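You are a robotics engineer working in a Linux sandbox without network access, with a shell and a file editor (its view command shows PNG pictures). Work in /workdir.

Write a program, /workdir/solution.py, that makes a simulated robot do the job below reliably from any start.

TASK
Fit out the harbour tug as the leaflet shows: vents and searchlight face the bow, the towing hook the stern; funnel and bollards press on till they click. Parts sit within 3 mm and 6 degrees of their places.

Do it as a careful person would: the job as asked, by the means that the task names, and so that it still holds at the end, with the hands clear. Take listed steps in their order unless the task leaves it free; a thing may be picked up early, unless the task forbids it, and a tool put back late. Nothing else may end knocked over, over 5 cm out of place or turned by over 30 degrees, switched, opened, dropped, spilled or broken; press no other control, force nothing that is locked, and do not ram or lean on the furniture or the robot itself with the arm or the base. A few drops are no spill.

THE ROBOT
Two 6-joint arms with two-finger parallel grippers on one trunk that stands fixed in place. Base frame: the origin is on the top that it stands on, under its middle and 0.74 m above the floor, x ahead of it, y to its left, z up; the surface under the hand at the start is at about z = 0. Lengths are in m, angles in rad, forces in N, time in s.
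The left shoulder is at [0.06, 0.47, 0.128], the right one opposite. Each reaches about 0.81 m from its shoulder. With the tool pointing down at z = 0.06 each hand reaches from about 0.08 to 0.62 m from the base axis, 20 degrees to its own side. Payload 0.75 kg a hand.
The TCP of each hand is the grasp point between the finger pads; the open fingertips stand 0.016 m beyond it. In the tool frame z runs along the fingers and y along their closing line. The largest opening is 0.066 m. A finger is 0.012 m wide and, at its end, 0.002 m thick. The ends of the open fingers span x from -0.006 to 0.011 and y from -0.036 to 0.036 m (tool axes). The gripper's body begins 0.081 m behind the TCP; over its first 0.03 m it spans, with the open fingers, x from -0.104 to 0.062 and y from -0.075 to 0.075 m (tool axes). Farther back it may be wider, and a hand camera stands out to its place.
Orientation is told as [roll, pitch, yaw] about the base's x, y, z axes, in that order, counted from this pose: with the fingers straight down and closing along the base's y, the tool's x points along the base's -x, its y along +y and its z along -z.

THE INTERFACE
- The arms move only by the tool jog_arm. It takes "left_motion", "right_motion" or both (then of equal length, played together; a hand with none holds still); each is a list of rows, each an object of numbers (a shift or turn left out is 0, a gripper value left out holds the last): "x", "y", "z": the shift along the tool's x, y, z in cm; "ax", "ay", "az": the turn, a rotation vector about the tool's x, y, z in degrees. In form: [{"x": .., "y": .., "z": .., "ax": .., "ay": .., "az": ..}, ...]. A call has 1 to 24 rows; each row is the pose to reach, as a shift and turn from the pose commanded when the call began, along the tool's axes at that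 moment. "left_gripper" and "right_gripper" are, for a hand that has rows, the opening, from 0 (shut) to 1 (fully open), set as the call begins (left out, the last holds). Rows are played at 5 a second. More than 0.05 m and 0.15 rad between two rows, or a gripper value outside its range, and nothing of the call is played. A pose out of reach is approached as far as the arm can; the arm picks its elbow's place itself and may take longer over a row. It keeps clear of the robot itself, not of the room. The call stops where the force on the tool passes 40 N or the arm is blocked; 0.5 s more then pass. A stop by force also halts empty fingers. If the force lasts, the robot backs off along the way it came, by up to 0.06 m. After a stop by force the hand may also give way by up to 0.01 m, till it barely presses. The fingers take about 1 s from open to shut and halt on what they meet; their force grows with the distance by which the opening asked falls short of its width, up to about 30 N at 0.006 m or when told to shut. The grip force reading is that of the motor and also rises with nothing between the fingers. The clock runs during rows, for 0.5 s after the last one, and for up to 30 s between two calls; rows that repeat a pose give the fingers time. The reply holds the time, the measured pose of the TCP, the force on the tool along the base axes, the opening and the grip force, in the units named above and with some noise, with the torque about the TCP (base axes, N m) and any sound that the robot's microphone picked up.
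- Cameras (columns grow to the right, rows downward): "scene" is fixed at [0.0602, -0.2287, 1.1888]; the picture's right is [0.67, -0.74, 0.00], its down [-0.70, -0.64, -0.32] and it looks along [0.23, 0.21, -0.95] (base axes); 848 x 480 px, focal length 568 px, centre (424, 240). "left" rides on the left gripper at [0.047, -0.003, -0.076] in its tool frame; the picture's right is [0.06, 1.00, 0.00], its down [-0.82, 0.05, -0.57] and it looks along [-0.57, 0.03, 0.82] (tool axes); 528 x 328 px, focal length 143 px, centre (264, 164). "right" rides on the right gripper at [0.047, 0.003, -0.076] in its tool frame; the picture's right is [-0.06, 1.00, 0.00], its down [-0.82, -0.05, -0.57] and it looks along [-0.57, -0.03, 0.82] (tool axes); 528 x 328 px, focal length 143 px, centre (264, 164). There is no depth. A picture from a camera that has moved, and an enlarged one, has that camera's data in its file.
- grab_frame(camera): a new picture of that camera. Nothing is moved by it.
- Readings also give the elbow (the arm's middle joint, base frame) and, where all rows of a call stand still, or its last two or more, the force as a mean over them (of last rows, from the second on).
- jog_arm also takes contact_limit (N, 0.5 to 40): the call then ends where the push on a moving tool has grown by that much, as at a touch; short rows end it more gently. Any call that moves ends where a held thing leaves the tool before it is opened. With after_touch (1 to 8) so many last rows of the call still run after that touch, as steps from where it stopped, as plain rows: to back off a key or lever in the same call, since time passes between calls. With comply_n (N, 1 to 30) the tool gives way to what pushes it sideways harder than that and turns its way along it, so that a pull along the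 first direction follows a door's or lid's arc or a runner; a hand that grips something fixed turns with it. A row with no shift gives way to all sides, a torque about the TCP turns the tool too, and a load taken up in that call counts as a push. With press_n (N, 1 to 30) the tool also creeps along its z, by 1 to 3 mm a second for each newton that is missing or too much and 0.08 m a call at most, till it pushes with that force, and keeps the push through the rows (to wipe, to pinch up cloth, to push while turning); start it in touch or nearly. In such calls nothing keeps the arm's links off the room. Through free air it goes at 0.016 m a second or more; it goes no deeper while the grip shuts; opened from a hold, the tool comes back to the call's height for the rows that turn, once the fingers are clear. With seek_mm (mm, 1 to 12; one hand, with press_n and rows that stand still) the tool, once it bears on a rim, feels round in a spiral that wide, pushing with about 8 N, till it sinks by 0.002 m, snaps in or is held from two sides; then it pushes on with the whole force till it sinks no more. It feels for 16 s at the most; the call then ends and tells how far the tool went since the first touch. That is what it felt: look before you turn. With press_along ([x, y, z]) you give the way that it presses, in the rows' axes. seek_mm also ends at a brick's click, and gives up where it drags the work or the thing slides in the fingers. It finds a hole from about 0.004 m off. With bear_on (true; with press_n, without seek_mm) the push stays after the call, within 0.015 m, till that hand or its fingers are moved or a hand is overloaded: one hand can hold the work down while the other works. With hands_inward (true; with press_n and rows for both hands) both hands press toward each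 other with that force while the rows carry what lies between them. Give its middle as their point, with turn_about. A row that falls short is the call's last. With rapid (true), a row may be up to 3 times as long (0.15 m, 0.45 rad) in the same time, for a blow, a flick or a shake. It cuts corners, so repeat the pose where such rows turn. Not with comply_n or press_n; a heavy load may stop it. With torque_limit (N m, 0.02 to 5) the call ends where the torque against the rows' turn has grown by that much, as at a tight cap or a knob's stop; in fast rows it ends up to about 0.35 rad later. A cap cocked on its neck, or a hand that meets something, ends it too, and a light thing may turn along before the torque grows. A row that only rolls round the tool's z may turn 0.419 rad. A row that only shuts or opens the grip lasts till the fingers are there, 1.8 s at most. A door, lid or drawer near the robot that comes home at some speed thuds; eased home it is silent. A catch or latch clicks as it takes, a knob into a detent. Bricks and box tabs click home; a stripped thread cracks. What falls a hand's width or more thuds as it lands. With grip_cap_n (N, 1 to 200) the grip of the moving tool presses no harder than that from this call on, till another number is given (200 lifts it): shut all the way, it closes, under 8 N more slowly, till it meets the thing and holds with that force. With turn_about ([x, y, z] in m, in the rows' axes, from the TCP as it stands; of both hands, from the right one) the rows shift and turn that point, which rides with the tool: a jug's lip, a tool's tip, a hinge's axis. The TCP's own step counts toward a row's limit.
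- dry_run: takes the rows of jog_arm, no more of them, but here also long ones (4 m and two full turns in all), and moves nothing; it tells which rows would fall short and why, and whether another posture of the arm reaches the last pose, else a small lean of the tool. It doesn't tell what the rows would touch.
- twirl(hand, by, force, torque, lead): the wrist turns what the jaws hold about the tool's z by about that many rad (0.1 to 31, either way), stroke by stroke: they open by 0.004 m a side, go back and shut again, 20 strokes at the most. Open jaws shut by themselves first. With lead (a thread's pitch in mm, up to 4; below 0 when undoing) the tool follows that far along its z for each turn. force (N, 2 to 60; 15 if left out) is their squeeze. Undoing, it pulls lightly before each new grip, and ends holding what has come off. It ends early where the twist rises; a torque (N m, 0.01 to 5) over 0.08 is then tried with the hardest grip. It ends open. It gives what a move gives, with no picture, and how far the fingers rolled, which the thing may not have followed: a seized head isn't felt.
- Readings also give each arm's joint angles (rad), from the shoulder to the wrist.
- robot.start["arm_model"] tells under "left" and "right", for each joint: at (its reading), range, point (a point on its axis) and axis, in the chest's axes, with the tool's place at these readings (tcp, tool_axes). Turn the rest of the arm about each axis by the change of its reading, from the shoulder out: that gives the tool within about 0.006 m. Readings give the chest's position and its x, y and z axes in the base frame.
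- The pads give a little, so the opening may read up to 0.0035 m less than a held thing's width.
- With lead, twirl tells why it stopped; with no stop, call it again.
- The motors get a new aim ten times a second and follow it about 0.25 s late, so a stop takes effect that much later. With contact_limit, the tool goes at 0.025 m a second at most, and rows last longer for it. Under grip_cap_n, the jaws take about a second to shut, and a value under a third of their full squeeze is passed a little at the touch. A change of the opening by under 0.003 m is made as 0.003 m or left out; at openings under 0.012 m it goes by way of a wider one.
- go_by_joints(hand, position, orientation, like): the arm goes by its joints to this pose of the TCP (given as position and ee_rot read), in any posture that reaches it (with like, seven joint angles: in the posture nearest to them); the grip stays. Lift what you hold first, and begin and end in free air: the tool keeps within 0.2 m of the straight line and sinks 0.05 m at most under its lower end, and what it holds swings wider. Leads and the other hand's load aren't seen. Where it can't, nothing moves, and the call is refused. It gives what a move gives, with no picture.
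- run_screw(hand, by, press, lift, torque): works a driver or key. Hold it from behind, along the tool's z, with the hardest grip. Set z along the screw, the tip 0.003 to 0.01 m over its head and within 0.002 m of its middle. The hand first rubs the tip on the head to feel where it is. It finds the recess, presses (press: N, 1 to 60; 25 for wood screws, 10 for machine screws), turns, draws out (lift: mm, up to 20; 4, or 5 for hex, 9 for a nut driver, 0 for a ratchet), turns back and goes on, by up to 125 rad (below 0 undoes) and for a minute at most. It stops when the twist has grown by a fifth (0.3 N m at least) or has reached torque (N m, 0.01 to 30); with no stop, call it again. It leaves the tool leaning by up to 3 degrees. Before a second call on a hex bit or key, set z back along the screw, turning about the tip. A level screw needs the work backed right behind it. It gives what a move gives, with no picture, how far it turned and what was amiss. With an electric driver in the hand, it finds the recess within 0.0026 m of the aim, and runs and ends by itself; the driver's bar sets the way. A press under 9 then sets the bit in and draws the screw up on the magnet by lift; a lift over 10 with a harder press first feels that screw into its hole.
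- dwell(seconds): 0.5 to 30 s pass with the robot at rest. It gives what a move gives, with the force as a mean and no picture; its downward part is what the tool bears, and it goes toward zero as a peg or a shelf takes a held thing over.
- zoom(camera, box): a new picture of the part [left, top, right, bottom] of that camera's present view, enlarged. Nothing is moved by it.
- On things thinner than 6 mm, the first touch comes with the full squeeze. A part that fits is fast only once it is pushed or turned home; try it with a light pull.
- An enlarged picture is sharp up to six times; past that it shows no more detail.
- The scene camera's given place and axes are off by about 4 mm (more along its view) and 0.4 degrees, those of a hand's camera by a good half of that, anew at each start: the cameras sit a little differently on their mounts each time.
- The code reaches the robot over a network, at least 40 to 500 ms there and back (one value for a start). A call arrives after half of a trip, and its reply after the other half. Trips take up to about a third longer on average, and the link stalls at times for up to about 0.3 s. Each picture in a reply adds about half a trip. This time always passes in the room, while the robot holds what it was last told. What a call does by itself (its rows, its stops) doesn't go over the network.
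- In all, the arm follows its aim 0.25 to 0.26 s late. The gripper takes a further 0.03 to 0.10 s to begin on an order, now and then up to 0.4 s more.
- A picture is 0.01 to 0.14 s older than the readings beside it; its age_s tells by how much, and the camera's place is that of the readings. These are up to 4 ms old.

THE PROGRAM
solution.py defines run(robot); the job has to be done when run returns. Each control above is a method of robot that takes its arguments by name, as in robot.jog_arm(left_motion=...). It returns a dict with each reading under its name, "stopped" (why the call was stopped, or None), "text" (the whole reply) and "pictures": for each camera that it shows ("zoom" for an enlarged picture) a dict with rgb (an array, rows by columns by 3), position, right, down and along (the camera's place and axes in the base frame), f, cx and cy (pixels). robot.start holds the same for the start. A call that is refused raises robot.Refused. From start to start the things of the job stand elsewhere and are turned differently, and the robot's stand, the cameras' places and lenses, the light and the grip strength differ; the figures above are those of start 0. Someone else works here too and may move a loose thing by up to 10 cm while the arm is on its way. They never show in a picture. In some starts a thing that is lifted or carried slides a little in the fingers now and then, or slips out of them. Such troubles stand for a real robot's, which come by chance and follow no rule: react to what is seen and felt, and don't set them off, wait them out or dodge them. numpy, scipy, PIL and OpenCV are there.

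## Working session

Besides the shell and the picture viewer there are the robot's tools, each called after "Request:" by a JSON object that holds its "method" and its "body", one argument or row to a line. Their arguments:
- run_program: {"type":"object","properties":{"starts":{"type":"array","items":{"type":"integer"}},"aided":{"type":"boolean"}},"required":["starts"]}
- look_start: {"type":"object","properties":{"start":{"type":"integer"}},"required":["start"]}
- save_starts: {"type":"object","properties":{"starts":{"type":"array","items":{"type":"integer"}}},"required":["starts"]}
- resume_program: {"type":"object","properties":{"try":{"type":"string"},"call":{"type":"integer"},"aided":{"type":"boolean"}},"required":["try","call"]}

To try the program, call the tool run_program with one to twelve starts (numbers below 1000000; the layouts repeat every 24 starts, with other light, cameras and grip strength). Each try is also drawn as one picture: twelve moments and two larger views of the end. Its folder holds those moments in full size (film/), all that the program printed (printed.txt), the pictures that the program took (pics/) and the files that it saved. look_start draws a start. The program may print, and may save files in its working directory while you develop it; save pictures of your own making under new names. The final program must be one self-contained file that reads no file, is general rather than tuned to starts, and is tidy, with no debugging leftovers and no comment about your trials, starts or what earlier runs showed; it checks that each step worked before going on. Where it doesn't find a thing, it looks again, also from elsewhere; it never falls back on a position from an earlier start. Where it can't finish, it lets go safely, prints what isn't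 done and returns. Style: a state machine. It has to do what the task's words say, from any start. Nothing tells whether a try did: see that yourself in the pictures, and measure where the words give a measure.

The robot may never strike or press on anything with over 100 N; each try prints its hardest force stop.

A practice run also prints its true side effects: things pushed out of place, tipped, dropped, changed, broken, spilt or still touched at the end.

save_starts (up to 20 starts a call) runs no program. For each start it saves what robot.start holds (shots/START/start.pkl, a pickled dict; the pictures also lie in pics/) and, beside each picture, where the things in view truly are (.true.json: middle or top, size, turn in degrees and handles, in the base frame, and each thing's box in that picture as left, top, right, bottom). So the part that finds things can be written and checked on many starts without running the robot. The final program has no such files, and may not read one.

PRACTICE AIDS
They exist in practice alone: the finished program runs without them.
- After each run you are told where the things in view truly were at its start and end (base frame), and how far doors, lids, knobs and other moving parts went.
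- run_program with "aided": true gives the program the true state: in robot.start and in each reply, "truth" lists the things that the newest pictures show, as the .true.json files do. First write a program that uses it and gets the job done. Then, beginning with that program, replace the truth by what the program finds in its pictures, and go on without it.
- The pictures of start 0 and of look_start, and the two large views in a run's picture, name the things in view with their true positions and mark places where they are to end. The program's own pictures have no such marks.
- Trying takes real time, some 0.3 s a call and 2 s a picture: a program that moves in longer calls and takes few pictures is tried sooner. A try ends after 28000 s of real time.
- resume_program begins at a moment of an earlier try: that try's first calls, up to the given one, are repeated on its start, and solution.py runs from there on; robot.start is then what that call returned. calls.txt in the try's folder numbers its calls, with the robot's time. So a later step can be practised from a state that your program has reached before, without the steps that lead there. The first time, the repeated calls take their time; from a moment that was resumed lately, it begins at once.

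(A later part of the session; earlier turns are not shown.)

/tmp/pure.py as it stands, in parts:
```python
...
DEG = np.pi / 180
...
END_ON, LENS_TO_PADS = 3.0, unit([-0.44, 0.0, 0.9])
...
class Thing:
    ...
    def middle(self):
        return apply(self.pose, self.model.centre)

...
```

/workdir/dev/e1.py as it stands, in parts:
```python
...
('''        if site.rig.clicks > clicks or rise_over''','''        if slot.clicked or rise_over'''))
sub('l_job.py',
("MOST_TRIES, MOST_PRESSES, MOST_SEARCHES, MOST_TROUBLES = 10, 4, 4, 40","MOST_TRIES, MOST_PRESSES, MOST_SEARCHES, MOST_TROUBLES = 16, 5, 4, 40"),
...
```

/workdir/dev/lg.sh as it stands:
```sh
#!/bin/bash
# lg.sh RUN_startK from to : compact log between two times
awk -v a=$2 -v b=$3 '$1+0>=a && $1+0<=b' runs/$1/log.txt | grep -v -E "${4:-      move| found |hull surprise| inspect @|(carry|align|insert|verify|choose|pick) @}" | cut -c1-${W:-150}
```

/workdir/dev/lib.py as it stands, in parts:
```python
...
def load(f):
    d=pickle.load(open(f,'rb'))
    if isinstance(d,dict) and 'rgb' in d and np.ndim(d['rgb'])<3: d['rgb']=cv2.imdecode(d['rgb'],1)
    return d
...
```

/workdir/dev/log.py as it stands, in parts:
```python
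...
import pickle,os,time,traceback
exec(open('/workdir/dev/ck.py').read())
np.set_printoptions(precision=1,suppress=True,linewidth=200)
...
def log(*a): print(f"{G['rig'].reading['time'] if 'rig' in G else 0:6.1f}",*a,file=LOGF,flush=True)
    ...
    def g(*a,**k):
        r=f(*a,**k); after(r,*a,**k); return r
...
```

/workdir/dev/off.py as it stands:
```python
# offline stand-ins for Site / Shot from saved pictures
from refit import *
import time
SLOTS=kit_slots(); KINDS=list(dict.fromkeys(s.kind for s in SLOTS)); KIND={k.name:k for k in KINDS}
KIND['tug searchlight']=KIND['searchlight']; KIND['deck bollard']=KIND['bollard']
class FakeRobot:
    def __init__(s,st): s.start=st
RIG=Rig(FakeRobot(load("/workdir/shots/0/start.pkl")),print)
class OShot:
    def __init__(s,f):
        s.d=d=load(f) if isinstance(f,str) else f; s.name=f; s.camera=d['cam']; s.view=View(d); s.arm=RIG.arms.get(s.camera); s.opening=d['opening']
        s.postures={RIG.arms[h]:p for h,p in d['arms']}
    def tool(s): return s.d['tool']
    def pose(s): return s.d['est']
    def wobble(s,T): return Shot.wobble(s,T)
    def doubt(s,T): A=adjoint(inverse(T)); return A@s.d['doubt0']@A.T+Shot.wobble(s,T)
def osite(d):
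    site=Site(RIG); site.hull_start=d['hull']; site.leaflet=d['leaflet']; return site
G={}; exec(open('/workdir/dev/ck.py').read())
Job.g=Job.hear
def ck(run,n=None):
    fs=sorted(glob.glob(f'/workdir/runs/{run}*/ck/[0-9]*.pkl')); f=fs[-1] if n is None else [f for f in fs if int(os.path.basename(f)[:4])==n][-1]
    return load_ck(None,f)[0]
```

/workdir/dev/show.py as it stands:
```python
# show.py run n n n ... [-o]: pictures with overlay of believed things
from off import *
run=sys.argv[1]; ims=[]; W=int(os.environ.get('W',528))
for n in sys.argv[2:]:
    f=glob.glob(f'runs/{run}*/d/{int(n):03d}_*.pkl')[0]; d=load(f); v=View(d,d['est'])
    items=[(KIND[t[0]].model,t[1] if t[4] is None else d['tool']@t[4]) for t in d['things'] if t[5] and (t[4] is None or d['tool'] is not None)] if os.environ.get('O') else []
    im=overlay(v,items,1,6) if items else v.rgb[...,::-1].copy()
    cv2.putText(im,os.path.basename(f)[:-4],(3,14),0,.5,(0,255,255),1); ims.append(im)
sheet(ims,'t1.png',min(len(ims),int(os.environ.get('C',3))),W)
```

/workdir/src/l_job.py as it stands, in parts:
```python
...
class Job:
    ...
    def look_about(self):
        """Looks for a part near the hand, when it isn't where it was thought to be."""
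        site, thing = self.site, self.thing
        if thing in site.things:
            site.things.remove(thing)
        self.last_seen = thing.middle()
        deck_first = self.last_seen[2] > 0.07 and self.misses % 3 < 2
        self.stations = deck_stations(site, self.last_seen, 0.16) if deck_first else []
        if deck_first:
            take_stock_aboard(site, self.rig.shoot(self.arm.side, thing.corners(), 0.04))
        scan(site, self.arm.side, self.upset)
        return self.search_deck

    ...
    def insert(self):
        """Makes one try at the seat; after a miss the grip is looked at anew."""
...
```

```bash
cd /workdir && cat > /tmp/e.py <<'E'
import sys; sys.path.insert(0,'/workdir/dev'); from ed import *
sub('l_job.py',('''        self.last_seen = thing.middle()
        deck_first''','''        self.last_seen, self.upset = thing.middle(), self.upset or thing.kind.slender
        deck_first'''))
E
python3 /tmp/e.py; rm -f dev/STOP; dev/mk.sh dev/log.py dev/rE.py; cp -r src /tmp/src_034
```

```text
(no output)
```

Request:
{"method": "run_program", "body": {
  "starts": [1058,1059,1060,1062,1041,1042,1043,1050,1051,1052,1054,1055]
}}

```text
start 1058: the program ran to its end; ended at 929 s after 756 calls; force stops 0; side effects: none; picture: runs/034_start1058/film.png
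truly, at the start (base frame, m): ballast weight middle [0.125, -0.012, 0.011], turned 100.0 degrees; drive motor middle [0.274, 0.407, 0.014], turned 7.0 degrees; battery pack middle [0.496, -0.105, 0.013], turned 117.0 degrees; radio receiver middle [0.167, -0.349, 0.011], turned 153.0 degrees; engine casing middle [0.463, 0.346, 0.023], turned -39.0 degrees; cowl vent middle [0.491, 0.14, 0.021], turned -39.0 degrees; cowl vent middle [0.495, 0.21, 0.021], turned 157.0 degrees; deckhouse middle [0.493, 0.005, 0.025], turned -13.0 degrees; wheelhouse middle [0.259, -0.357, 0.02], turned -151.0 degrees; wheelhouse roof middle [0.211, -0.203, 0.01], turned 91.0 degrees; tug searchlight middle [0.204, -0.097, 0.013], turned 109.0 degrees; mast middle [0.448, -0.222, 0.065], turned -137.0 degrees; anchor winch middle [0.094, -0.159, 0.015], turned -4.0 degrees; lifeboat middle [0.2, -0.045, 0.013], turned -150.0 degrees; funnel middle [0.252, 0.264, 0.016], turned 148.0 degrees; deck bollard middle [0.071, 0.071, 0.008], turned 171.0 degrees
truly, at the end (base frame, m): ballast weight middle [0.37, 0.087, 0.075], turned 90.0 degrees; drive motor middle [0.37, 0.13, 0.078], turned -90.0 degrees; engine casing middle [0.369, 0.108, 0.087], turned -90.0 degrees; cowl vent middle [0.352, 0.131, 0.121], turned -90.0 degrees; cowl vent middle [0.388, 0.131, 0.121], turned -90.0 degrees; deckhouse middle [0.37, 0.007, 0.089], turned -90.0 degrees; wheelhouse middle [0.37, -0.009, 0.126], turned 90.0 degrees; wheelhouse roof middle [0.37, -0.009, 0.15], turned 90.0 degrees; tug searchlight middle [0.37, -0.009, 0.164], turned -90.0 degrees; mast middle [0.37, -0.06, 0.143], turned 90.0 degrees; anchor winch middle [0.37, -0.105, 0.093], turned 91.0 degrees; towing post middle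 [0.37, 0.174, 0.092], turned -90.0 degrees; lifeboat middle [0.37, 0.225, 0.091], turned 90.0 degrees; funnel middle [0.369, 0.088, 0.131], turned -123.0 degrees; deck bollard middle [0.333, 0.215, 0.089], turned 26.0 degrees; deck bollard middle [0.33, -0.072, 0.089], turned -41.0 degrees
The tug is fitted out.
fitted 20 time 928.6 real 1077 cpu 74

start 1059: the program ran to its end; ended at 1150 s after 820 calls; force stops 0; side effects: none; picture: runs/034_start1059/film.png
truly, at the start (base frame, m): ballast weight middle [0.126, -0.041, 0.011], turned 2.0 degrees; drive motor middle [0.334, 0.391, 0.014], turned -112.0 degrees; battery pack middle [0.254, -0.283, 0.013], turned -47.0 degrees; radio receiver middle [0.207, 0.166, 0.011], turned -1.0 degrees; engine casing middle [0.133, 0.069, 0.023], turned 71.0 degrees; cowl vent middle [0.271, 0.173, 0.021], turned 54.0 degrees; cowl vent middle [0.39, 0.397, 0.021], turned -38.0 degrees; deckhouse middle [0.567, -0.317, 0.025], turned 107.0 degrees; wheelhouse middle [0.124, -0.124, 0.02], turned 12.0 degrees; wheelhouse roof middle [0.254, -0.036, 0.01], turned 88.0 degrees; tug searchlight middle [0.491, -0.192, 0.013], turned -92.0 degrees; mast middle [0.365, -0.206, 0.065], turned -151.0 degrees; anchor winch middle [0.504, -0.14, 0.015], turned 140.0 degrees; towing post middle [0.27, 0.126, 0.014], turned -21.0 degrees; lifeboat middle [0.09, 0.341, 0.013], turned 33.0 degrees; funnel middle [0.477, 0.124, 0.016], turned 153.0 degrees
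truly, at the end (base frame, m): radio receiver middle [0.37, -0.014, 0.075], turned 90.0 degrees; engine casing middle [0.37, 0.109, 0.087], turned -90.0 degrees; cowl vent middle [0.352, 0.132, 0.121], turned -90.0 degrees; cowl vent middle [0.388, 0.132, 0.121], turned -90.0 degrees; deckhouse middle [0.37, 0.007, 0.089], turned -90.0 degrees; wheelhouse middle [0.37, -0.009, 0.126], turned 90.0 degrees; wheelhouse roof middle [0.37, -0.009, 0.15], turned 90.0 degrees; tug searchlight middle [0.37, -0.01, 0.164], turned -90.0 degrees; mast middle [0.37, -0.06, 0.143], turned 90.0 degrees; anchor winch middle [0.37, -0.105, 0.093], turned -90.0 degrees; towing post middle [0.37, 0.174, 0.092], turned -90.0 degrees; lifeboat middle [0.37, 0.225, 0.091], turned -90.0 degrees; funnel middle [0.37, 0.089, 0.131], turned 128.0 degrees; deck bollard middle [0.407, 0.215, 0.089], turned -168.0 degrees; deck bollard middle [0.333, 0.215, 0.089], turned 154.0 degrees; deck bollard middle [0.41, -0.072, 0.089], turned -161.0 degrees
The tug is fitted out.
fitted 20 time 1149.9 real 1284 cpu 114

start 1060: the program ran to its end; ended at 1267 s after 824 calls; force stops 0; side effects: none; picture: runs/034_start1060/film.png
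truly, at the start (base frame, m): ballast weight middle [0.394, 0.202, 0.011], turned 71.0 degrees; drive motor middle [0.277, 0.121, 0.014], turned -36.0 degrees; battery pack middle [0.467, -0.208, 0.013], turned 88.0 degrees; radio receiver middle [0.094, -0.175, 0.011], turned -145.0 degrees; engine casing middle [0.073, 0.104, 0.023], turned 171.0 degrees; cowl vent middle [0.445, 0.191, 0.021], turned 67.0 degrees; deckhouse middle [0.121, -0.029, 0.025], turned -27.0 degrees; wheelhouse middle [0.435, -0.307, 0.02], turned -98.0 degrees; wheelhouse roof middle [0.582, -0.312, 0.01], turned 170.0 degrees; tug searchlight middle [0.421, -0.412, 0.013], turned -96.0 degrees; mast middle [0.336, -0.325, 0.065], turned 173.0 degrees; anchor winch middle [0.235, -0.12, 0.015], turned -180.0 degrees; towing post middle [0.193, 0.183, 0.014], turned 68.0 degrees; lifeboat middle [0.272, 0.333, 0.013], turned 82.0 degrees; funnel middle [0.467, 0.263, 0.016], turned 43.0 degrees; deck bollard middle [0.07, 0.224, 0.008], turned 112.0 degrees
truly, at the end (base frame, m): drive motor middle [0.37, 0.03, 0.078], turned 90.0 degrees; radio receiver middle [0.37, -0.114, 0.075], turned -90.0 degrees; engine casing middle [0.369, 0.009, 0.087], turned -90.0 degrees; cowl vent middle [0.387, 0.032, 0.121], turned -90.0 degrees; cowl vent middle [0.352, 0.032, 0.121], turned -90.0 degrees; deckhouse middle [0.37, -0.093, 0.089], turned -90.0 degrees; wheelhouse middle [0.37, -0.108, 0.126], turned -90.0 degrees; wheelhouse roof middle [0.37, -0.108, 0.15], turned 90.0 degrees; tug searchlight middle [0.37, -0.108, 0.164], turned -91.0 degrees; mast middle [0.37, -0.16, 0.143], turned -90.0 degrees; anchor winch middle [0.37, -0.205, 0.093], turned -90.0 degrees; towing post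 middle [0.37, 0.074, 0.092], turned -90.0 degrees; lifeboat middle [0.37, 0.125, 0.091], turned 90.0 degrees; funnel middle [0.369, -0.011, 0.131], turned 97.0 degrees; deck bollard middle [0.407, 0.115, 0.089], turned -171.0 degrees; deck bollard middle [0.333, 0.115, 0.089], turned -19.0 degrees
The tug is fitted out.
fitted 20 time 1266.4 real 1356 cpu 89

start 1062: the program ran to its end; ended at 1225 s after 874 calls; force stops 0; side effects: none; picture: runs/034_start1062/film.png
truly, at the start (base frame, m): ballast weight middle [0.128, 0.272, 0.011], turned 76.0 degrees; drive motor middle [0.168, -0.005, 0.014], turned 3.0 degrees; battery pack middle [0.443, -0.191, 0.013], turned 131.0 degrees; radio receiver middle [0.249, 0.21, 0.011], turned -141.0 degrees; engine casing middle [0.259, 0.353, 0.023], turned -167.0 degrees; cowl vent middle [0.429, 0.235, 0.021], turned -15.0 degrees; cowl vent middle [0.082, -0.01, 0.021], turned -39.0 degrees; deckhouse middle [0.47, -0.329, 0.025], turned -35.0 degrees; wheelhouse middle [0.436, -0.081, 0.02], turned -172.0 degrees; wheelhouse roof middle [-0.022, -0.203, 0.01], turned -76.0 degrees; tug searchlight middle [0.19, 0.045, 0.013], turned 6.0 degrees; mast middle [0.249, -0.269, 0.065], turned 14.0 degrees; anchor winch middle [0.13, -0.242, 0.015], turned -169.0 degrees; towing post middle [0.238, -0.124, 0.014], turned 102.0 degrees; lifeboat middle [0.179, 0.16, 0.013], turned 139.0 degrees; funnel middle [0.431, 0.125, 0.016], turned 2.0 degrees
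truly, at the end (base frame, m): engine casing middle [0.32, 0.059, 0.087], turned -90.0 degrees; cowl vent middle [0.338, 0.082, 0.121], turned -90.0 degrees; cowl vent middle [0.302, 0.082, 0.121], turned -90.0 degrees; deckhouse middle [0.32, -0.042, 0.089], turned -90.0 degrees; wheelhouse middle [0.32, -0.059, 0.126], turned 90.0 degrees; wheelhouse roof middle [0.32, -0.058, 0.15], turned 90.0 degrees; tug searchlight middle [0.32, -0.058, 0.164], turned -90.0 degrees; mast middle [0.32, -0.111, 0.143], turned 90.0 degrees; anchor winch middle [0.32, -0.155, 0.093], turned -90.0 degrees; towing post middle [0.32, 0.124, 0.092], turned -90.0 degrees; lifeboat middle [0.32, 0.175, 0.091], turned 90.0 degrees; funnel middle [0.32, 0.039, 0.131], turned -154.0 degrees; deck bollard middle [0.357, 0.165, 0.089], turned 158.0 degrees; deck bollard middle [0.28, -0.122, 0.089], turned -16.0 degrees; deck bollard middle [0.36, -0.122, 0.089], turned 138.0 degrees; deck bollard middle [0.283, 0.165, 0.089], turned -56.0 degrees
The tug is fitted out.
fitted 20 time 1225.4 real 1351 cpu 71

start 1041: the program ran to its end; ended at 1104 s after 855 calls; force stops 0; side effects: none; picture: runs/034_start1041/film.png
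truly, at the start (base frame, m): ballast weight middle [0.233, -0.092, 0.011], turned -155.0 degrees; drive motor middle [0.397, 0.235, 0.014], turned -105.0 degrees; battery pack middle [0.189, 0.028, 0.013], turned 9.0 degrees; radio receiver middle [0.122, -0.064, 0.011], turned -125.0 degrees; engine casing middle [0.369, 0.398, 0.023], turned -41.0 degrees; cowl vent middle [0.498, 0.075, 0.021], turned 110.0 degrees; cowl vent middle [0.185, 0.128, 0.021], turned 65.0 degrees; deckhouse middle [0.425, -0.357, 0.025], turned -4.0 degrees; wheelhouse middle [0.265, 0.132, 0.02], turned -19.0 degrees; wheelhouse roof middle [0.069, -0.236, 0.01], turned 145.0 degrees; tug searchlight middle [0.324, -0.34, 0.013], turned -78.0 degrees; mast middle [0.439, -0.288, 0.065], turned -69.0 degrees; anchor winch middle [0.236, -0.252, 0.015], turned 91.0 degrees; towing post middle [0.485, -0.103, 0.014], turned 162.0 degrees; lifeboat middle [0.269, 0.322, 0.013], turned 7.0 degrees; funnel middle [0.223, 0.395, 0.016], turned 127.0 degrees
truly, at the end (base frame, m): ballast weight middle [0.37, 0.037, 0.075], turned -90.0 degrees; battery pack middle [0.37, -0.021, 0.077], turned -90.0 degrees; radio receiver middle [0.37, -0.063, 0.075], turned 90.0 degrees; engine casing middle [0.37, 0.059, 0.087], turned -90.0 degrees; cowl vent middle [0.389, 0.082, 0.121], turned -90.0 degrees; cowl vent middle [0.353, 0.082, 0.121], turned -90.0 degrees; deckhouse middle [0.369, -0.043, 0.089], turned -90.0 degrees; wheelhouse middle [0.369, -0.059, 0.126], turned -90.0 degrees; wheelhouse roof middle [0.37, -0.058, 0.15], turned 90.0 degrees; tug searchlight middle [0.37, -0.059, 0.164], turned -90.0 degrees; mast middle [0.37, -0.11, 0.143], turned 90.0 degrees; anchor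 winch middle [0.37, -0.155, 0.093], turned 90.0 degrees; towing post middle [0.37, 0.124, 0.092], turned -90.0 degrees; lifeboat middle [0.37, 0.175, 0.091], turned -90.0 degrees; funnel middle [0.37, 0.039, 0.131], turned 95.0 degrees; deck bollard middle [0.33, -0.122, 0.089], turned -25.0 degrees
The tug is fitted out.
fitted 20 time 1104.2 real 1269 cpu 76

start 1042: the program ran to its end; ended at 1108 s after 834 calls; force stops 0; side effects: none; picture: runs/034_start1042/film.png
truly, at the start (base frame, m): ballast weight middle [0.122, 0.011, 0.011], turned 130.0 degrees; drive motor middle [0.206, 0.201, 0.014], turned -110.0 degrees; battery pack middle [0.093, -0.172, 0.013], turned 50.0 degrees; radio receiver middle [0.16, -0.061, 0.011], turned -42.0 degrees; engine casing middle [0.313, 0.321, 0.023], turned -89.0 degrees; cowl vent middle [0.105, 0.18, 0.021], turned -71.0 degrees; cowl vent middle [0.213, 0.265, 0.021], turned 139.0 degrees; deckhouse middle [0.214, -0.239, 0.025], turned -124.0 degrees; wheelhouse middle [0.421, -0.064, 0.02], turned 150.0 degrees; wheelhouse roof middle [0.536, -0.248, 0.01], turned 172.0 degrees; tug searchlight middle [0.168, -0.118, 0.013], turned 102.0 degrees; mast middle [0.42, 0.024, 0.065], turned -14.0 degrees; anchor winch middle [0.026, -0.119, 0.015], turned -161.0 degrees; towing post middle [0.377, 0.132, 0.014], turned -53.0 degrees; lifeboat middle [-0.007, 0.177, 0.013], turned -156.0 degrees; funnel middle [0.367, 0.056, 0.016], turned -90.0 degrees
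truly, at the end (base frame, m): battery pack middle [0.27, -0.022, 0.077], turned 90.0 degrees; engine casing middle [0.27, 0.058, 0.087], turned -90.0 degrees; cowl vent middle [0.288, 0.082, 0.121], turned -91.0 degrees; cowl vent middle [0.252, 0.081, 0.121], turned -90.0 degrees; deckhouse middle [0.27, -0.042, 0.089], turned -90.0 degrees; wheelhouse middle [0.269, -0.058, 0.126], turned 90.0 degrees; wheelhouse roof middle [0.27, -0.058, 0.15], turned -90.0 degrees; tug searchlight middle [0.269, -0.059, 0.164], turned -90.0 degrees; mast middle [0.27, -0.11, 0.143], turned 90.0 degrees; anchor winch middle [0.27, -0.155, 0.093], turned -90.0 degrees; towing post middle [0.27, 0.124, 0.092], turned -91.0 degrees; lifeboat middle [0.27, 0.175, 0.091], turned -90.0 degrees; funnel middle [0.27, 0.038, 0.131], turned -136.0 degrees; deck bollard middle [0.23, -0.122, 0.089], turned -4.0 degrees; deck bollard middle [0.307, 0.165, 0.089], turned 172.0 degrees; deck bollard middle [0.233, 0.165, 0.089], turned -138.0 degrees
The tug is fitted out.
fitted 20 time 1107.7 real 1258 cpu 105

start 1043: the program ran to its end; ended at 1184 s after 800 calls; force stops 0; side effects: none; picture: runs/034_start1043/film.png
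truly, at the start (base frame, m): ballast weight middle [0.226, 0.144, 0.011], turned -83.0 degrees; drive motor middle [0.439, 0.121, 0.014], turned -177.0 degrees; battery pack middle [0.053, -0.095, 0.013], turned -173.0 degrees; radio receiver middle [0.252, -0.448, 0.011], turned -39.0 degrees; engine casing middle [0.204, 0.275, 0.023], turned 63.0 degrees; cowl vent middle [0.207, -0.143, 0.021], turned -63.0 degrees; cowl vent middle [0.201, 0.03, 0.021], turned -102.0 degrees; deckhouse middle [0.369, -0.358, 0.025], turned 168.0 degrees; wheelhouse middle [0.142, -0.302, 0.02], turned -101.0 degrees; wheelhouse roof middle [-0.051, -0.285, 0.01], turned -112.0 degrees; tug searchlight middle [0.232, -0.015, 0.013], turned -134.0 degrees; mast middle [0.44, -0.249, 0.065], turned -149.0 degrees; anchor winch middle [0.195, -0.201, 0.015], turned 111.0 degrees; towing post middle [0.153, -0.03, 0.014], turned -40.0 degrees; lifeboat middle [0.426, -0.001, 0.013], turned 0.0 degrees; funnel middle [0.331, 0.233, 0.016], turned 8.0 degrees
truly, at the end (base frame, m): drive motor middle [0.32, -0.02, 0.078], turned 90.0 degrees; engine casing middle [0.32, -0.041, 0.087], turned -90.0 degrees; cowl vent middle [0.338, -0.018, 0.121], turned -90.0 degrees; cowl vent middle [0.303, -0.018, 0.121], turned -90.0 degrees; deckhouse middle [0.32, -0.143, 0.089], turned -90.0 degrees; wheelhouse middle [0.32, -0.159, 0.126], turned 90.0 degrees; wheelhouse roof middle [0.319, -0.158, 0.15], turned -90.0 degrees; tug searchlight middle [0.319, -0.159, 0.164], turned -90.0 degrees; mast middle [0.32, -0.21, 0.143], turned -90.0 degrees; anchor winch middle [0.32, -0.255, 0.093], turned -89.0 degrees; towing post middle [0.32, 0.024, 0.092], turned -89.0 degrees; lifeboat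 middle [0.32, 0.075, 0.091], turned 90.0 degrees; funnel middle [0.32, -0.061, 0.131], turned 135.0 degrees; deck bollard middle [0.357, 0.065, 0.089], turned 167.0 degrees; deck bollard middle [0.36, -0.222, 0.089], turned -152.0 degrees; deck bollard middle [0.28, -0.222, 0.089], turned -42.0 degrees
The tug is fitted out.
fitted 20 time 1183.5 real 1310 cpu 73

start 1050: the program ran to its end; ended at 1558 s after 979 calls; force stops 0; side effects: none; picture: runs/034_start1050/film.png
truly, at the start (base frame, m): ballast weight middle [0.14, 0.196, 0.011], turned -38.0 degrees; drive motor middle [0.256, 0.298, 0.014], turned -126.0 degrees; battery pack middle [0.51, 0.081, 0.013], turned -62.0 degrees; radio receiver middle [0.258, -0.041, 0.011], turned 31.0 degrees; engine casing middle [0.355, 0.314, 0.023], turned -21.0 degrees; cowl vent middle [0.258, 0.021, 0.021], turned 70.0 degrees; cowl vent middle [0.241, 0.438, 0.021], turned 165.0 degrees; deckhouse middle [0.16, -0.121, 0.025], turned -15.0 degrees; wheelhouse middle [0.261, 0.146, 0.02], turned -179.0 degrees; wheelhouse roof middle [0.252, -0.268, 0.01], turned 75.0 degrees; tug searchlight middle [0.221, 0.012, 0.013], turned -75.0 degrees; mast middle [0.113, -0.202, 0.065], turned 23.0 degrees; anchor winch middle [0.28, -0.137, 0.015], turned 121.0 degrees; towing post middle [0.198, 0.35, 0.014], turned -72.0 degrees; lifeboat middle [0.057, 0.333, 0.013], turned 156.0 degrees; funnel middle [0.5, 0.31, 0.016], turned 128.0 degrees
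truly, at the end (base frame, m): ballast weight middle [0.37, 0.087, 0.075], turned -90.0 degrees; drive motor middle [0.37, 0.13, 0.078], turned 90.0 degrees; radio receiver middle [0.37, -0.014, 0.075], turned 90.0 degrees; engine casing middle [0.37, 0.109, 0.087], turned -90.0 degrees; cowl vent middle [0.352, 0.132, 0.121], turned -90.0 degrees; cowl vent middle [0.387, 0.132, 0.121], turned -90.0 degrees; deckhouse middle [0.369, 0.007, 0.089], turned -90.0 degrees; wheelhouse middle [0.369, -0.009, 0.126], turned 90.0 degrees; wheelhouse roof middle [0.369, -0.009, 0.15], turned -90.0 degrees; tug searchlight middle [0.369, -0.009, 0.164], turned -90.0 degrees; mast middle [0.37, -0.06, 0.143], turned -90.0 degrees; anchor winch middle [0.37, -0.105, 0.093], turned 90.0 degrees; towing post middle [0.37, 0.174, 0.092], turned -90.0 degrees; lifeboat middle [0.37, 0.225, 0.091], turned -90.0 degrees; funnel middle [0.37, 0.089, 0.131], turned 117.0 degrees; deck bollard middle [0.407, 0.215, 0.089], turned -150.0 degrees
The tug is fitted out.
fitted 20 time 1557.7 real 1684 cpu 92

start 1051: the program ran to its end; ended at 1064 s after 806 calls; force stops 0; side effects: none; picture: runs/034_start1051/film.png
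truly, at the start (base frame, m): ballast weight middle [0.391, 0.193, 0.011], turned 6.0 degrees; drive motor middle [0.158, -0.062, 0.014], turned 167.0 degrees; battery pack middle [0.196, -0.192, 0.013], turned 5.0 degrees; radio receiver middle [0.118, -0.139, 0.011], turned 135.0 degrees; engine casing middle [0.23, 0.36, 0.023], turned -165.0 degrees; cowl vent middle [0.225, 0.229, 0.021], turned -43.0 degrees; cowl vent middle [0.442, 0.264, 0.021], turned 156.0 degrees; deckhouse middle [0.36, -0.476, 0.025], turned 96.0 degrees; wheelhouse middle [0.276, -0.473, 0.02], turned 18.0 degrees; wheelhouse roof middle [0.256, -0.066, 0.01], turned 132.0 degrees; tug searchlight middle [0.209, 0.026, 0.013], turned -115.0 degrees; mast middle [0.255, -0.359, 0.065], turned -122.0 degrees; anchor winch middle [0.201, -0.287, 0.015], turned -88.0 degrees; towing post middle [0.186, 0.122, 0.014], turned -62.0 degrees; lifeboat middle [0.492, -0.009, 0.013], turned 20.0 degrees; funnel middle [0.372, 0.306, 0.016], turned 57.0 degrees
truly, at the end (base frame, m): ballast weight middle [0.37, -0.013, 0.075], turned 90.0 degrees; engine casing middle [0.37, 0.009, 0.087], turned -90.0 degrees; cowl vent middle [0.352, 0.032, 0.121], turned -90.0 degrees; cowl vent middle [0.388, 0.032, 0.121], turned -90.0 degrees; deckhouse middle [0.37, -0.093, 0.089], turned -90.0 degrees; wheelhouse middle [0.37, -0.108, 0.126], turned -90.0 degrees; wheelhouse roof middle [0.369, -0.109, 0.15], turned -90.0 degrees; tug searchlight middle [0.37, -0.109, 0.164], turned -90.0 degrees; mast middle [0.37, -0.16, 0.143], turned 90.0 degrees; anchor winch middle [0.37, -0.205, 0.093], turned 91.0 degrees; towing post middle [0.37, 0.074, 0.092], turned -90.0 degrees; lifeboat middle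 [0.37, 0.125, 0.091], turned 90.0 degrees; funnel middle [0.37, -0.011, 0.131], turned 142.0 degrees; deck bollard middle [0.33, -0.172, 0.089], turned -32.0 degrees; deck bollard middle [0.333, 0.115, 0.089], turned 57.0 degrees; deck bollard middle [0.407, 0.115, 0.089], turned -162.0 degrees
The tug is fitted out.
fitted 20 time 1064.1 real 1217 cpu 74

start 1052: the program ran to its end; ended at 1261 s after 1034 calls; force stops 0; side effects: none; picture: runs/034_start1052/film.png
truly, at the start (base frame, m): ballast weight middle [0.216, -0.062, 0.011], turned -172.0 degrees; drive motor middle [0.512, 0.156, 0.014], turned 160.0 degrees; battery pack middle [0.301, -0.152, 0.013], turned -3.0 degrees; radio receiver middle [0.256, 0.123, 0.011], turned 127.0 degrees; engine casing middle [0.388, 0.439, 0.023], turned 82.0 degrees; cowl vent middle [0.332, 0.264, 0.021], turned -149.0 degrees; cowl vent middle [0.085, 0.008, 0.021], turned -108.0 degrees; deckhouse middle [0.542, -0.308, 0.025], turned -46.0 degrees; wheelhouse middle [0.197, -0.334, 0.02], turned -142.0 degrees; wheelhouse roof middle [0.26, 0.029, 0.01], turned 105.0 degrees; tug searchlight middle [0.518, -0.197, 0.013], turned 23.0 degrees; mast middle [0.413, -0.33, 0.065], turned -73.0 degrees; anchor winch middle [0.03, -0.125, 0.015], turned -81.0 degrees; towing post middle [0.235, 0.441, 0.014], turned 10.0 degrees; lifeboat middle [0.557, 0.279, 0.013], turned -133.0 degrees; funnel middle [0.267, 0.225, 0.016], turned 8.0 degrees
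truly, at the end (base frame, m): battery pack middle [0.37, 0.028, 0.077], turned 90.0 degrees; radio receiver middle [0.37, -0.014, 0.075], turned 90.0 degrees; engine casing middle [0.371, 0.108, 0.087], turned -90.0 degrees; cowl vent middle [0.353, 0.131, 0.121], turned -91.0 degrees; cowl vent middle [0.389, 0.131, 0.121], turned -90.0 degrees; deckhouse middle [0.37, 0.007, 0.089], turned -90.0 degrees; wheelhouse middle [0.37, -0.009, 0.126], turned 89.0 degrees; wheelhouse roof middle [0.37, -0.009, 0.15], turned 89.0 degrees; tug searchlight middle [0.37, -0.009, 0.164], turned -91.0 degrees; mast middle [0.37, -0.06, 0.143], turned -90.0 degrees; anchor winch middle [0.37, -0.105, 0.093], turned -89.0 degrees; towing post middle [0.37, 0.174, 0.092], turned -90.0 degrees; lifeboat middle [0.37, 0.225, 0.091], turned 90.0 degrees; funnel middle [0.371, 0.088, 0.131], turned 147.0 degrees; deck bollard middle [0.41, -0.072, 0.089], turned -125.0 degrees; deck bollard middle [0.407, 0.215, 0.089], turned -153.0 degrees
The tug is fitted out.
fitted 20 time 1261.0 real 1454 cpu 94

start 1054: the program ran to its end; ended at 1383 s after 984 calls; force stops 0; side effects: none; picture: runs/034_start1054/film.png
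truly, at the start (base frame, m): ballast weight middle [0.342, 0.27, 0.011], turned 122.0 degrees; drive motor middle [0.273, -0.01, 0.014], turned 177.0 degrees; battery pack middle [0.092, -0.245, 0.013], turned 52.0 degrees; radio receiver middle [0.205, -0.154, 0.011], turned 60.0 degrees; engine casing middle [0.349, 0.41, 0.023], turned 98.0 degrees; cowl vent middle [0.282, 0.287, 0.021], turned 173.0 degrees; cowl vent middle [0.293, 0.107, 0.021], turned -68.0 degrees; deckhouse middle [0.594, -0.337, 0.025], turned 15.0 degrees; wheelhouse middle [0.189, -0.094, 0.02], turned 83.0 degrees; wheelhouse roof middle [0.353, -0.314, 0.01], turned 84.0 degrees; tug searchlight middle [0.05, -0.303, 0.013], turned -167.0 degrees; mast middle [0.467, -0.171, 0.065], turned -13.0 degrees; anchor winch middle [0.332, -0.245, 0.015], turned -122.0 degrees; towing post middle [0.204, 0.154, 0.014], turned -82.0 degrees; lifeboat middle [0.472, 0.3, 0.013], turned 79.0 degrees; funnel middle [0.475, 0.156, 0.016], turned 67.0 degrees
truly, at the end (base frame, m): battery pack middle [0.37, -0.022, 0.077], turned -90.0 degrees; radio receiver middle [0.37, -0.064, 0.075], turned 90.0 degrees; engine casing middle [0.37, 0.058, 0.087], turned -90.0 degrees; cowl vent middle [0.388, 0.081, 0.121], turned -90.0 degrees; cowl vent middle [0.352, 0.082, 0.121], turned -90.0 degrees; deckhouse middle [0.37, -0.043, 0.089], turned -90.0 degrees; wheelhouse middle [0.37, -0.059, 0.126], turned -90.0 degrees; wheelhouse roof middle [0.37, -0.059, 0.15], turned -90.0 degrees; tug searchlight middle [0.37, -0.059, 0.164], turned -90.0 degrees; mast middle [0.37, -0.11, 0.143], turned 89.0 degrees; anchor winch middle [0.37, -0.155, 0.093], turned 90.0 degrees; towing post middle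 [0.37, 0.124, 0.092], turned -90.0 degrees; lifeboat middle [0.37, 0.175, 0.091], turned -90.0 degrees; funnel middle [0.37, 0.038, 0.131], turned -126.0 degrees; deck bollard middle [0.333, 0.165, 0.089], turned 153.0 degrees; deck bollard middle [0.33, -0.122, 0.089], turned -49.0 degrees
The tug is fitted out.
fitted 20 time 1383.2 real 1596 cpu 170

start 1055: the program ran to its end; ended at 1528 s after 956 calls; force stops 0; side effects: none; picture: runs/034_start1055/film.png
truly, at the start (base frame, m): ballast weight middle [0.396, 0.364, 0.011], turned 72.0 degrees; drive motor middle [0.203, 0.385, 0.014], turned 116.0 degrees; battery pack middle [0.368, -0.314, 0.013], turned 116.0 degrees; radio receiver middle [0.236, 0.139, 0.011], turned 42.0 degrees; engine casing middle [0.308, 0.493, 0.023], turned -174.0 degrees; cowl vent middle [0.147, 0.195, 0.021], turned 139.0 degrees; cowl vent middle [0.28, 0.095, 0.021], turned -63.0 degrees; deckhouse middle [0.563, -0.254, 0.025], turned -176.0 degrees; wheelhouse middle [0.169, -0.131, 0.02], turned -32.0 degrees; wheelhouse roof middle [0.491, -0.01, 0.01], turned 97.0 degrees; tug searchlight middle [0.229, -0.14, 0.013], turned 63.0 degrees; mast middle [0.472, -0.157, 0.065], turned -146.0 degrees; anchor winch middle [0.333, -0.261, 0.015], turned -121.0 degrees; lifeboat middle [0.457, 0.166, 0.013], turned -74.0 degrees; funnel middle [0.164, 0.104, 0.016], turned 1.0 degrees; deck bollard middle [0.263, 0.224, 0.008], turned -117.0 degrees
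truly, at the end (base frame, m): ballast weight middle [0.37, 0.137, 0.075], turned 90.0 degrees; engine casing middle [0.37, 0.158, 0.087], turned -90.0 degrees; cowl vent middle [0.388, 0.182, 0.121], turned -90.0 degrees; cowl vent middle [0.353, 0.182, 0.121], turned -90.0 degrees; deckhouse middle [0.37, 0.057, 0.089], turned -90.0 degrees; wheelhouse middle [0.37, 0.042, 0.126], turned 90.0 degrees; wheelhouse roof middle [0.37, 0.042, 0.15], turned 90.0 degrees; tug searchlight middle [0.37, 0.042, 0.164], turned -90.0 degrees; mast middle [0.37, -0.01, 0.143], turned 90.0 degrees; anchor winch middle [0.37, -0.055, 0.093], turned -90.0 degrees; towing post middle [0.37, 0.224, 0.092], turned -90.0 degrees; lifeboat middle [0.37, 0.275, 0.091], turned 90.0 degrees; funnel middle [0.37, 0.138, 0.131], turned -162.0 degrees; deck bollard middle [0.33, -0.022, 0.089], turned -153.0 degrees; deck bollard middle [0.407, 0.265, 0.089], turned -177.0 degrees; deck bollard middle [0.41, -0.022, 0.089], turned -161.0 degrees
The tug is fitted out.
fitted 20 time 1528.1 real 1673 cpu 144
```

```bash
cd /workdir; for d in runs/034_*; do echo "== $d"; cut -c1-150 $d/events.txt | grep -v '^$'; done; grep -H " found " runs/034_*/log.txt | grep -v "bollard\|funnel" | grep -v "up1.0" | grep True | cut -c1-130 | head
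```

```text
== runs/034_start1041
== runs/034_start1042
421s look_about bollard
== runs/034_start1043
== runs/034_start1050
== runs/034_start1051
235s look_about radio receiver
== runs/034_start1052
183s look_about battery pack
853s    #235 seated False cowl vent sup0.28 n163 tint0.47 sh1.00 s-0 [ 0.5  3.6  5.1 -4.8  1.6  0.5] v [-101. -122. -110.]
853s feel cowl vent
866s    #238 seated False cowl vent sup0.53 n276 tint0.52 sh0.84 s40 [-0.3  7.6 -0.5 -6.7 -0.   3.8] v [-82. -91. -70.]
876s    #241 seated False cowl vent sup0.13 n229 tint0.22 sh0.99 s-40 [ 0.1  0.6 -0.2  0.  -0.3 -3.1] v [ -79.  -79. -104.]
876s mend cowl vent
1109s thud in carry wheelhouse roof
1109s TROUBLE carry wheelhouse roof stopped in row 7 (right hand): the held thing left the tool; the commanded pose is now the measured one
1110s find_dropped wheelhouse roof
1116s look_about wheelhouse roof
== runs/034_start1054
== runs/034_start1055
== runs/034_start1058
== runs/034_start1059
218s look_about radio receiver
== runs/034_start1060
== runs/034_start1062
520s look_about bollard
806s    grasp False towing post w 19.0 of 14.0
809s look_about towing post
```

```bash
cd /workdir && W=150 dev/lg.sh 034_start1052 820 925 'hull|verify|choose' | cut -c1-150 | grep -v "move .*\]  $" | head -60; O=1 C=3 W=500 python3 dev/show.py 034_start1052 228 229 232 233 235 238
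```

```text
 820.4    TRY cowl vent False 2 [ 0.5 -2.1 11.9 -0.7 -0.3  0.3] rise 12.1 lean 20
 820.4    #224 grip sup0.76 n176 tint0.49 sh0.98 s43 [ 0.9  0.1 -0.1  0.1  1.5 -0.1] w 11.6
 820.4 insert @671
 822.6       move [ 1.1 -1.3  5.2 -0.6 -0.1  0. ] push 2 [0.4, 0.7, 16.2]
 822.6    bear 2.5 left 5.2 at [ 1.2 -1.6  7.7 -0.6 -0.1  0. ]
 823.6    TRY cowl vent False 3 [ 2.1 -2.4 13.9 -0.5 -0.1 -0.2] rise 14.0 lean 18
 823.6    #225 grip sup0.76 n177 tint0.52 sh1.00 s47 [ 0.2 -0.  -0.2 -0.   0.1  0. ] w 11.6
 823.6 insert @675
 827.5       move [ 1.2 -0.7  5.3 -0.8 -0.1  0.2] push 2 [3.3, -1.6, 17.9]
 827.5    bear 2.5 left 5.3 at [ 1.3 -1.1  7.8 -0.8 -0.1  0.2]
 828.6    TRY cowl vent False 4 [ 0.6 -0.3 11.5 -0.6  0.   0.1] rise 11.6 lean 18
 828.6    #226 grip sup0.76 n174 tint0.52 sh1.00 s45 [ 0.1 -0.  -0.1  0.1  0.  -0. ] w 11.6
 828.6 insert @681
 832.5       move [ 1.2 -1.   5.6 -0.8 -0.3  0.2] push 2 [-1.6, 1.4, 12.6]
 832.5    bear 2.5 left 5.6 at [ 1.1 -1.2  8.2 -0.8 -0.3  0.2]
 833.5    TRY cowl vent False 5 [ 0.1 -0.8 12.4 -0.6 -0.1 -0. ] rise 12.5 lean 18
 833.5    #227 grip sup0.73 n179 tint0.49 sh1.00 s40 [ 0.2  0.  -0.3  0.1  0.1 -0.1] w 11.6
 833.5 insert @687
 835.7       move [ 1.6 -0.1  5.2 -0.5 -0.2  0.1] push 2 [0.8, 1.4, 15.9]
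 835.7    bear 2.5 left 5.2 at [ 1.5 -0.1  7.7 -0.5 -0.2  0.1]
 836.7    TRY cowl vent False 6 [ 1.7  0.4 11.7 -0.3 -0.2  0. ] rise 11.8 lean 18
 836.7    #228 grip sup0.66 n180 tint0.55 sh1.00 s39 [ 0.4 -0.  -0.4  0.2  0.3 -0.1] w 11.6
 838.6 carry @693
 839.5 align @694
 839.5    #229 grip sup0.65 n179 tint0.51 sh1.00 s34 [ 0.1 -0.1 -0.3  0.1 -0.   0.1] w 11.6
 839.5    ground [-0.2  1.1  0.3  0.1 -0.1 -0.1]
 839.5 insert @697
 843.8       move [-0.5  0.4 -1.5  0.2  0.2 -0.1] push 2 [-1.6, 0.7, 7.1]
 843.8    bear 2.5 left -1.5 at [-0.9  0.7  0.9  0.2  0.2 -0.1]
 845.0       move [-0.1  0.   0.9 -0.3  0.   0.2] push 7 [0.7, 0.9, 16.0]
 845.0    bear 7.0 left 0.9 at [-1.   0.6  0.9 -0.1  0.2  0.1]
 845.0    #232 grip sup0.66 n175 tint0.47 sh0.98 s29 [-0.  -0.1  0.1  0.2 -0.  -0. ] w 11.2
 845.0    TRY cowl vent True 7 [-0.9  0.6  0.8 -0.1  0.1  0.2] rise 0.8 lean 17
 849.1       move [ 1.6  1.2 -0.1 -0.1 -0.1  0. ] push 3 [1.9, 1.1, 13.0]
 849.1    bear 3.0 left -0.1 at [ 1.7  1.2  1.  -0.1 -0.1  0.1]
 849.1    PLAY cowl vent [-1.5  1.1  1.1] [1.7 1.2 1. ]
 849.9       move [ 1.   1.  -0.   0.   0.   0.1] push 2 [6.8, -5.4, 5.6]
 852.7    ground [ 0.9  0.  -0.9  0.1 -0.1 -0.6]
 852.7 EVENT    #235 seated False cowl vent sup0.28 n163 tint0.47 sh1.00 s-0 [ 0.5  3.6  5.1 -4.8  1.6  0.5] v [-101. -122. -110.]
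 852.7 feel @713
 852.7 EVENT feel cowl vent
 866.2    ground [ 0.9 -0.6  0.6  0.   0.1 -0.5]
 866.2 EVENT    #238 seated False cowl vent sup0.53 n276 tint0.52 sh0.84 s40 [-0.3  7.6 -0.5 -6.7 -0.   3.8] v [-82. -91. -70.]
 875.7    ground [ 0.4  0.1  0.1 -0.   0.1 -0.4]
 875.7 EVENT    #241 seated False cowl vent sup0.13 n229 tint0.22 sh0.99 s-40 [ 0.1  0.6 -0.2  0.  -0.3 -3.1] v [ -79.  -79. -104.]
 875.7 mend @727
 875.7 EVENT mend cowl vent
 875.7 review @727
 883.2    ground [-0.4 -0.1 -0.  -0.   0.1  0.1]
 883.2    #243 seated True engine casing sup0.76 n298 tint0.82 sh0.80 s346 [-0.3 -0.5  0.3  0.3  0.2 -0.2] v [-1938.  -668. -1903.]
 883.2 review @731
 885.0    ground [ 0.4  0.3  0.1  0.  -0.  -0.1]
 885.0    #245 seated True deckhouse sup0.85 n418 tint0.76 sh0.91 s499 [ 1.4  0.8  1.   0.2  0.1 -0.2] v [-3329. -1860. -3328.]
 885.0 plan_move @734
 885.0 approach @734 cowl vent left w13 [1d o22 c0.6 sk0|8d o22 c0.5] stage [387. 139. 121.]
 895.2    #246 confirm cowl vent sup0.76 n146 tint0.74 sh1.00 s87 [-0.6  4.5  0.2  6.3  0.5 -0.1]
 895.2 pick @737
 902.8    grasp True cowl vent w 12.4 of 13.0
 904.0 carry @743
 907.4 align @744
```

View /workdir/t1.png

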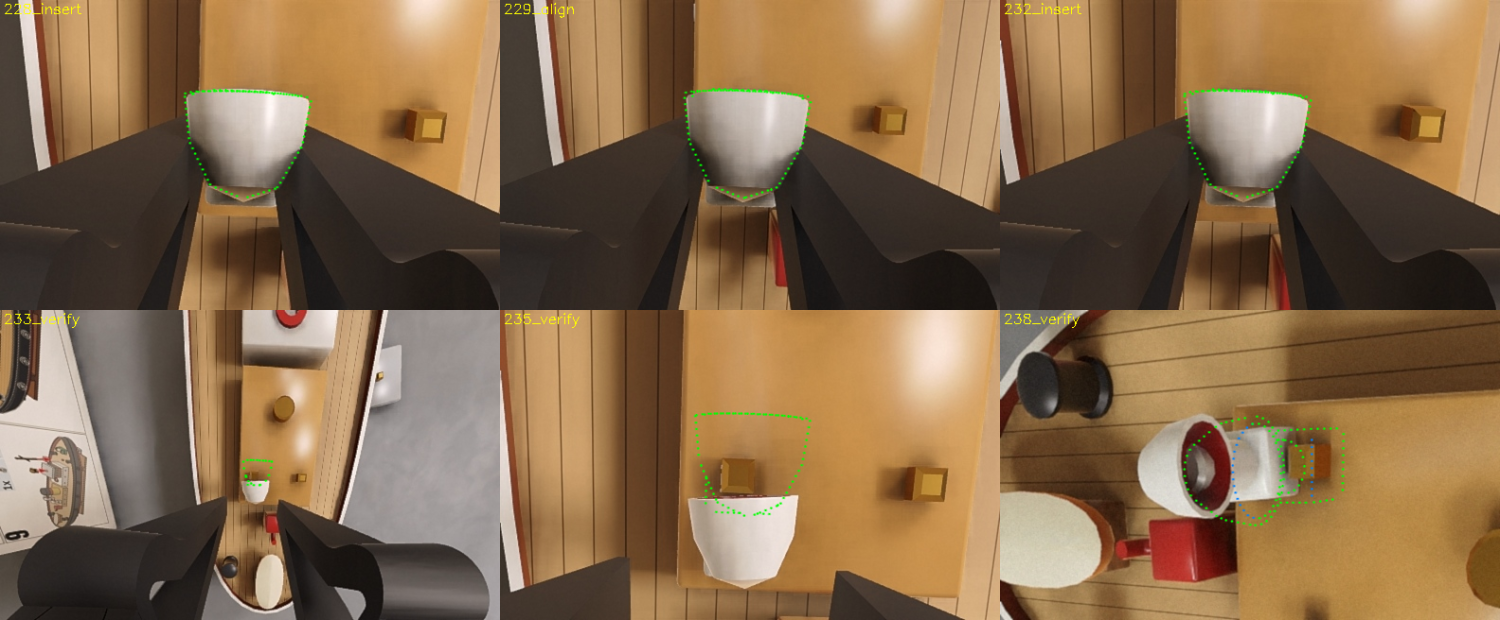

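```bash
cd /workdir && cat > dev/g2.py <<'E'
from off import *
import re
from collections import defaultdict
D=defaultdict(list)
for run in sorted(glob.glob('/workdir/runs/02[6-9]_*')+glob.glob('/workdir/runs/03[014-9]_*')):
    fs={int(os.path.basename(f).split('_')[0]):f for f in glob.glob(run+'/d/*.pkl')}
    n=None; cur=None
    for l in open(run+'/log.txt'):
        m=re.search(r'#(\d+) grip',l)
        if m: n=int(m.group(1))
        m=re.search(r'TRY (.*?) (True|False) (\d+)',l)
        if m:
            if m.group(3)=='1':
                d=pickle.load(open(fs[n],'rb')); g=[t[4] for t in d['things'] if t[5]][0]
                cur=[np.arccos(abs(g[:3,2]@LENS_TO_PADS))/DEG,1,os.path.basename(run),l.split()[0]]; D[m.group(1)].append(cur)
            cur[1]=int(m.group(3))
for k,v in D.items():
    A=np.array([x[:2] for x in v]); s=''
    for lo,hi in ((0,12),(12,23),(23,35),(35,90)):
        p=A[(A[:,0]>=lo)&(A[:,0]<hi),1]
        s+=f' | n{len(p)} m{p.mean():.2f} >3:{(p>3).sum()}' if len(p) else ' | -'
    print(k.ljust(16),s)
print([(k,round(x[0]),*x[1:]) for k,v in D.items() for x in v if x[1]>5])
E
python3 dev/g2.py
```

```text
drive motor       | n11 m4.64 >3:3 | n15 m1.00 >3:0 | n60 m1.28 >3:1 | n2 m1.00 >3:0
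ballast weight    | n5 m1.40 >3:0 | n18 m1.17 >3:0 | n61 m1.46 >3:5 | n2 m1.50 >3:0
battery pack      | n20 m2.70 >3:4 | n19 m1.00 >3:0 | n41 m1.22 >3:1 | n5 m1.00 >3:0
radio receiver    | n6 m1.17 >3:0 | n16 m1.12 >3:0 | n50 m1.02 >3:0 | n12 m1.33 >3:0
engine casing     | n1 m1.00 >3:0 | n13 m1.08 >3:0 | n66 m1.23 >3:2 | n6 m1.50 >3:0
deckhouse         | n10 m1.10 >3:0 | n22 m1.05 >3:0 | n51 m1.14 >3:0 | n3 m1.33 >3:0
bollard           | n129 m1.19 >3:1 | n101 m1.57 >3:7 | n104 m1.64 >3:4 | n9 m4.78 >3:3
anchor winch      | n4 m1.25 >3:0 | n1 m1.00 >3:0 | n77 m1.51 >3:3 | n1 m2.00 >3:0
lifeboat          | n4 m4.75 >3:3 | n4 m3.00 >3:1 | n76 m1.39 >3:4 | -
towing post       | n7 m1.86 >3:1 | n15 m1.47 >3:1 | n55 m1.18 >3:0 | n6 m1.00 >3:0
cowl vent         | n25 m1.56 >3:2 | n24 m1.33 >3:0 | n105 m1.32 >3:2 | n10 m1.20 >3:0
funnel            | n43 m2.14 >3:6 | n9 m1.44 >3:0 | n13 m1.08 >3:0 | n18 m1.22 >3:0
wheelhouse        | n21 m1.05 >3:0 | n20 m1.20 >3:0 | n39 m1.03 >3:0 | n1 m1.00 >3:0
wheelhouse roof   | n17 m1.35 >3:1 | n19 m1.21 >3:0 | n37 m1.30 >3:2 | n9 m4.00 >3:4
searchlight       | n13 m1.92 >3:2 | n14 m4.43 >3:4 | n38 m1.42 >3:3 | n30 m2.33 >3:6
mast              | n9 m3.56 >3:4 | n2 m1.00 >3:0 | n66 m1.59 >3:2 | n16 m2.19 >3:2
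[('drive motor', 27, 14, '026_start12', '188.7'), ('drive motor', 4, 12, '027_start36', '146.7'), ('drive motor', 11, 18, '029_start60', '165.8'), ('drive motor', 3, 12, '031_start1020', '130.3'), ('ballast weight', 26, 6, '027_start54', '191.8'), ('ballast weight', 25, 7, '031_start1025', '189.3'), ('battery pack', 27, 8, '029_start61', '207.9'), ('battery pack', 3, 18, '030_start1007', '197.6'), ('battery pack', 3, 9, '034_start1055', '259.1'), ('bollard', 27, 18, '026_start12', '770.5'), ('bollard', 5, 12, '026_start14', '722.6'), ('bollard', 19, 7, '026_start17', '612.5'), ('bollard', 19, 6, '026_start23', '699.3'), ('bollard', 19, 18, '027_start38', '551.2'), ('bollard', 27, 18, '027_start54', '714.4'), ('bollard', 86, 7, '031_start1024', '634.9'), ('bollard', 19, 6, '031_start1025', '668.0'), ('bollard', 27, 6, '031_start1037', '536.1'), ('bollard', 79, 12, '034_start1052', '549.0'), ('bollard', 42, 18, '034_start1054', '762.4'), ('lifeboat', 26, 6, '026_start17', '738.9'), ('lifeboat', 19, 8, '027_start37', '869.5'), ('lifeboat', 26, 8, '028_start59', '652.7'), ('lifeboat', 4, 7, '028_start66', '986.4'), ('lifeboat', 4, 7, '030_start1002', '828.3'), ('lifeboat', 25, 11, '030_start1019', '782.4'), ('cowl vent', 3, 7, '034_start1052', '816.5'), ('funnel', 12, 17, '028_start66', '1187.7'), ('funnel', 9, 9, '029_start40', '1011.8'), ('funnel', 12, 8, '034_start1060', '933.2'), ('wheelhouse roof', 49, 11, '027_start47', '1322.5'), ('wheelhouse roof', 49, 7, '030_start1007', '1040.3'), ('wheelhouse roof', 49, 9, '034_start1055', '1268.9'), ('searchlight', 41, 6, '026_start12', '1337.5'), ('searchlight', 11, 6, '026_start21', '974.3'), ('searchlight', 18, 18, '026_start22', '992.4'), ('searchlight', 18, 18, '027_start46', '1029.5'), ('searchlight', 11, 6, '028_start49',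 '1335.2'), ('searchlight', 20, 12, '028_start55', '2614.4'), ('searchlight', 41, 12, '030_start1011', '1034.7'), ('searchlight', 41, 7, '034_start1050', '1281.8'), ('mast', 4, 10, '027_start45', '1451.6'), ('mast', 63, 12, '028_start55', '1206.0'), ('mast', 26, 16, '029_start60', '1191.2'), ('mast', 34, 14, '034_start1050', '1362.5')]
```

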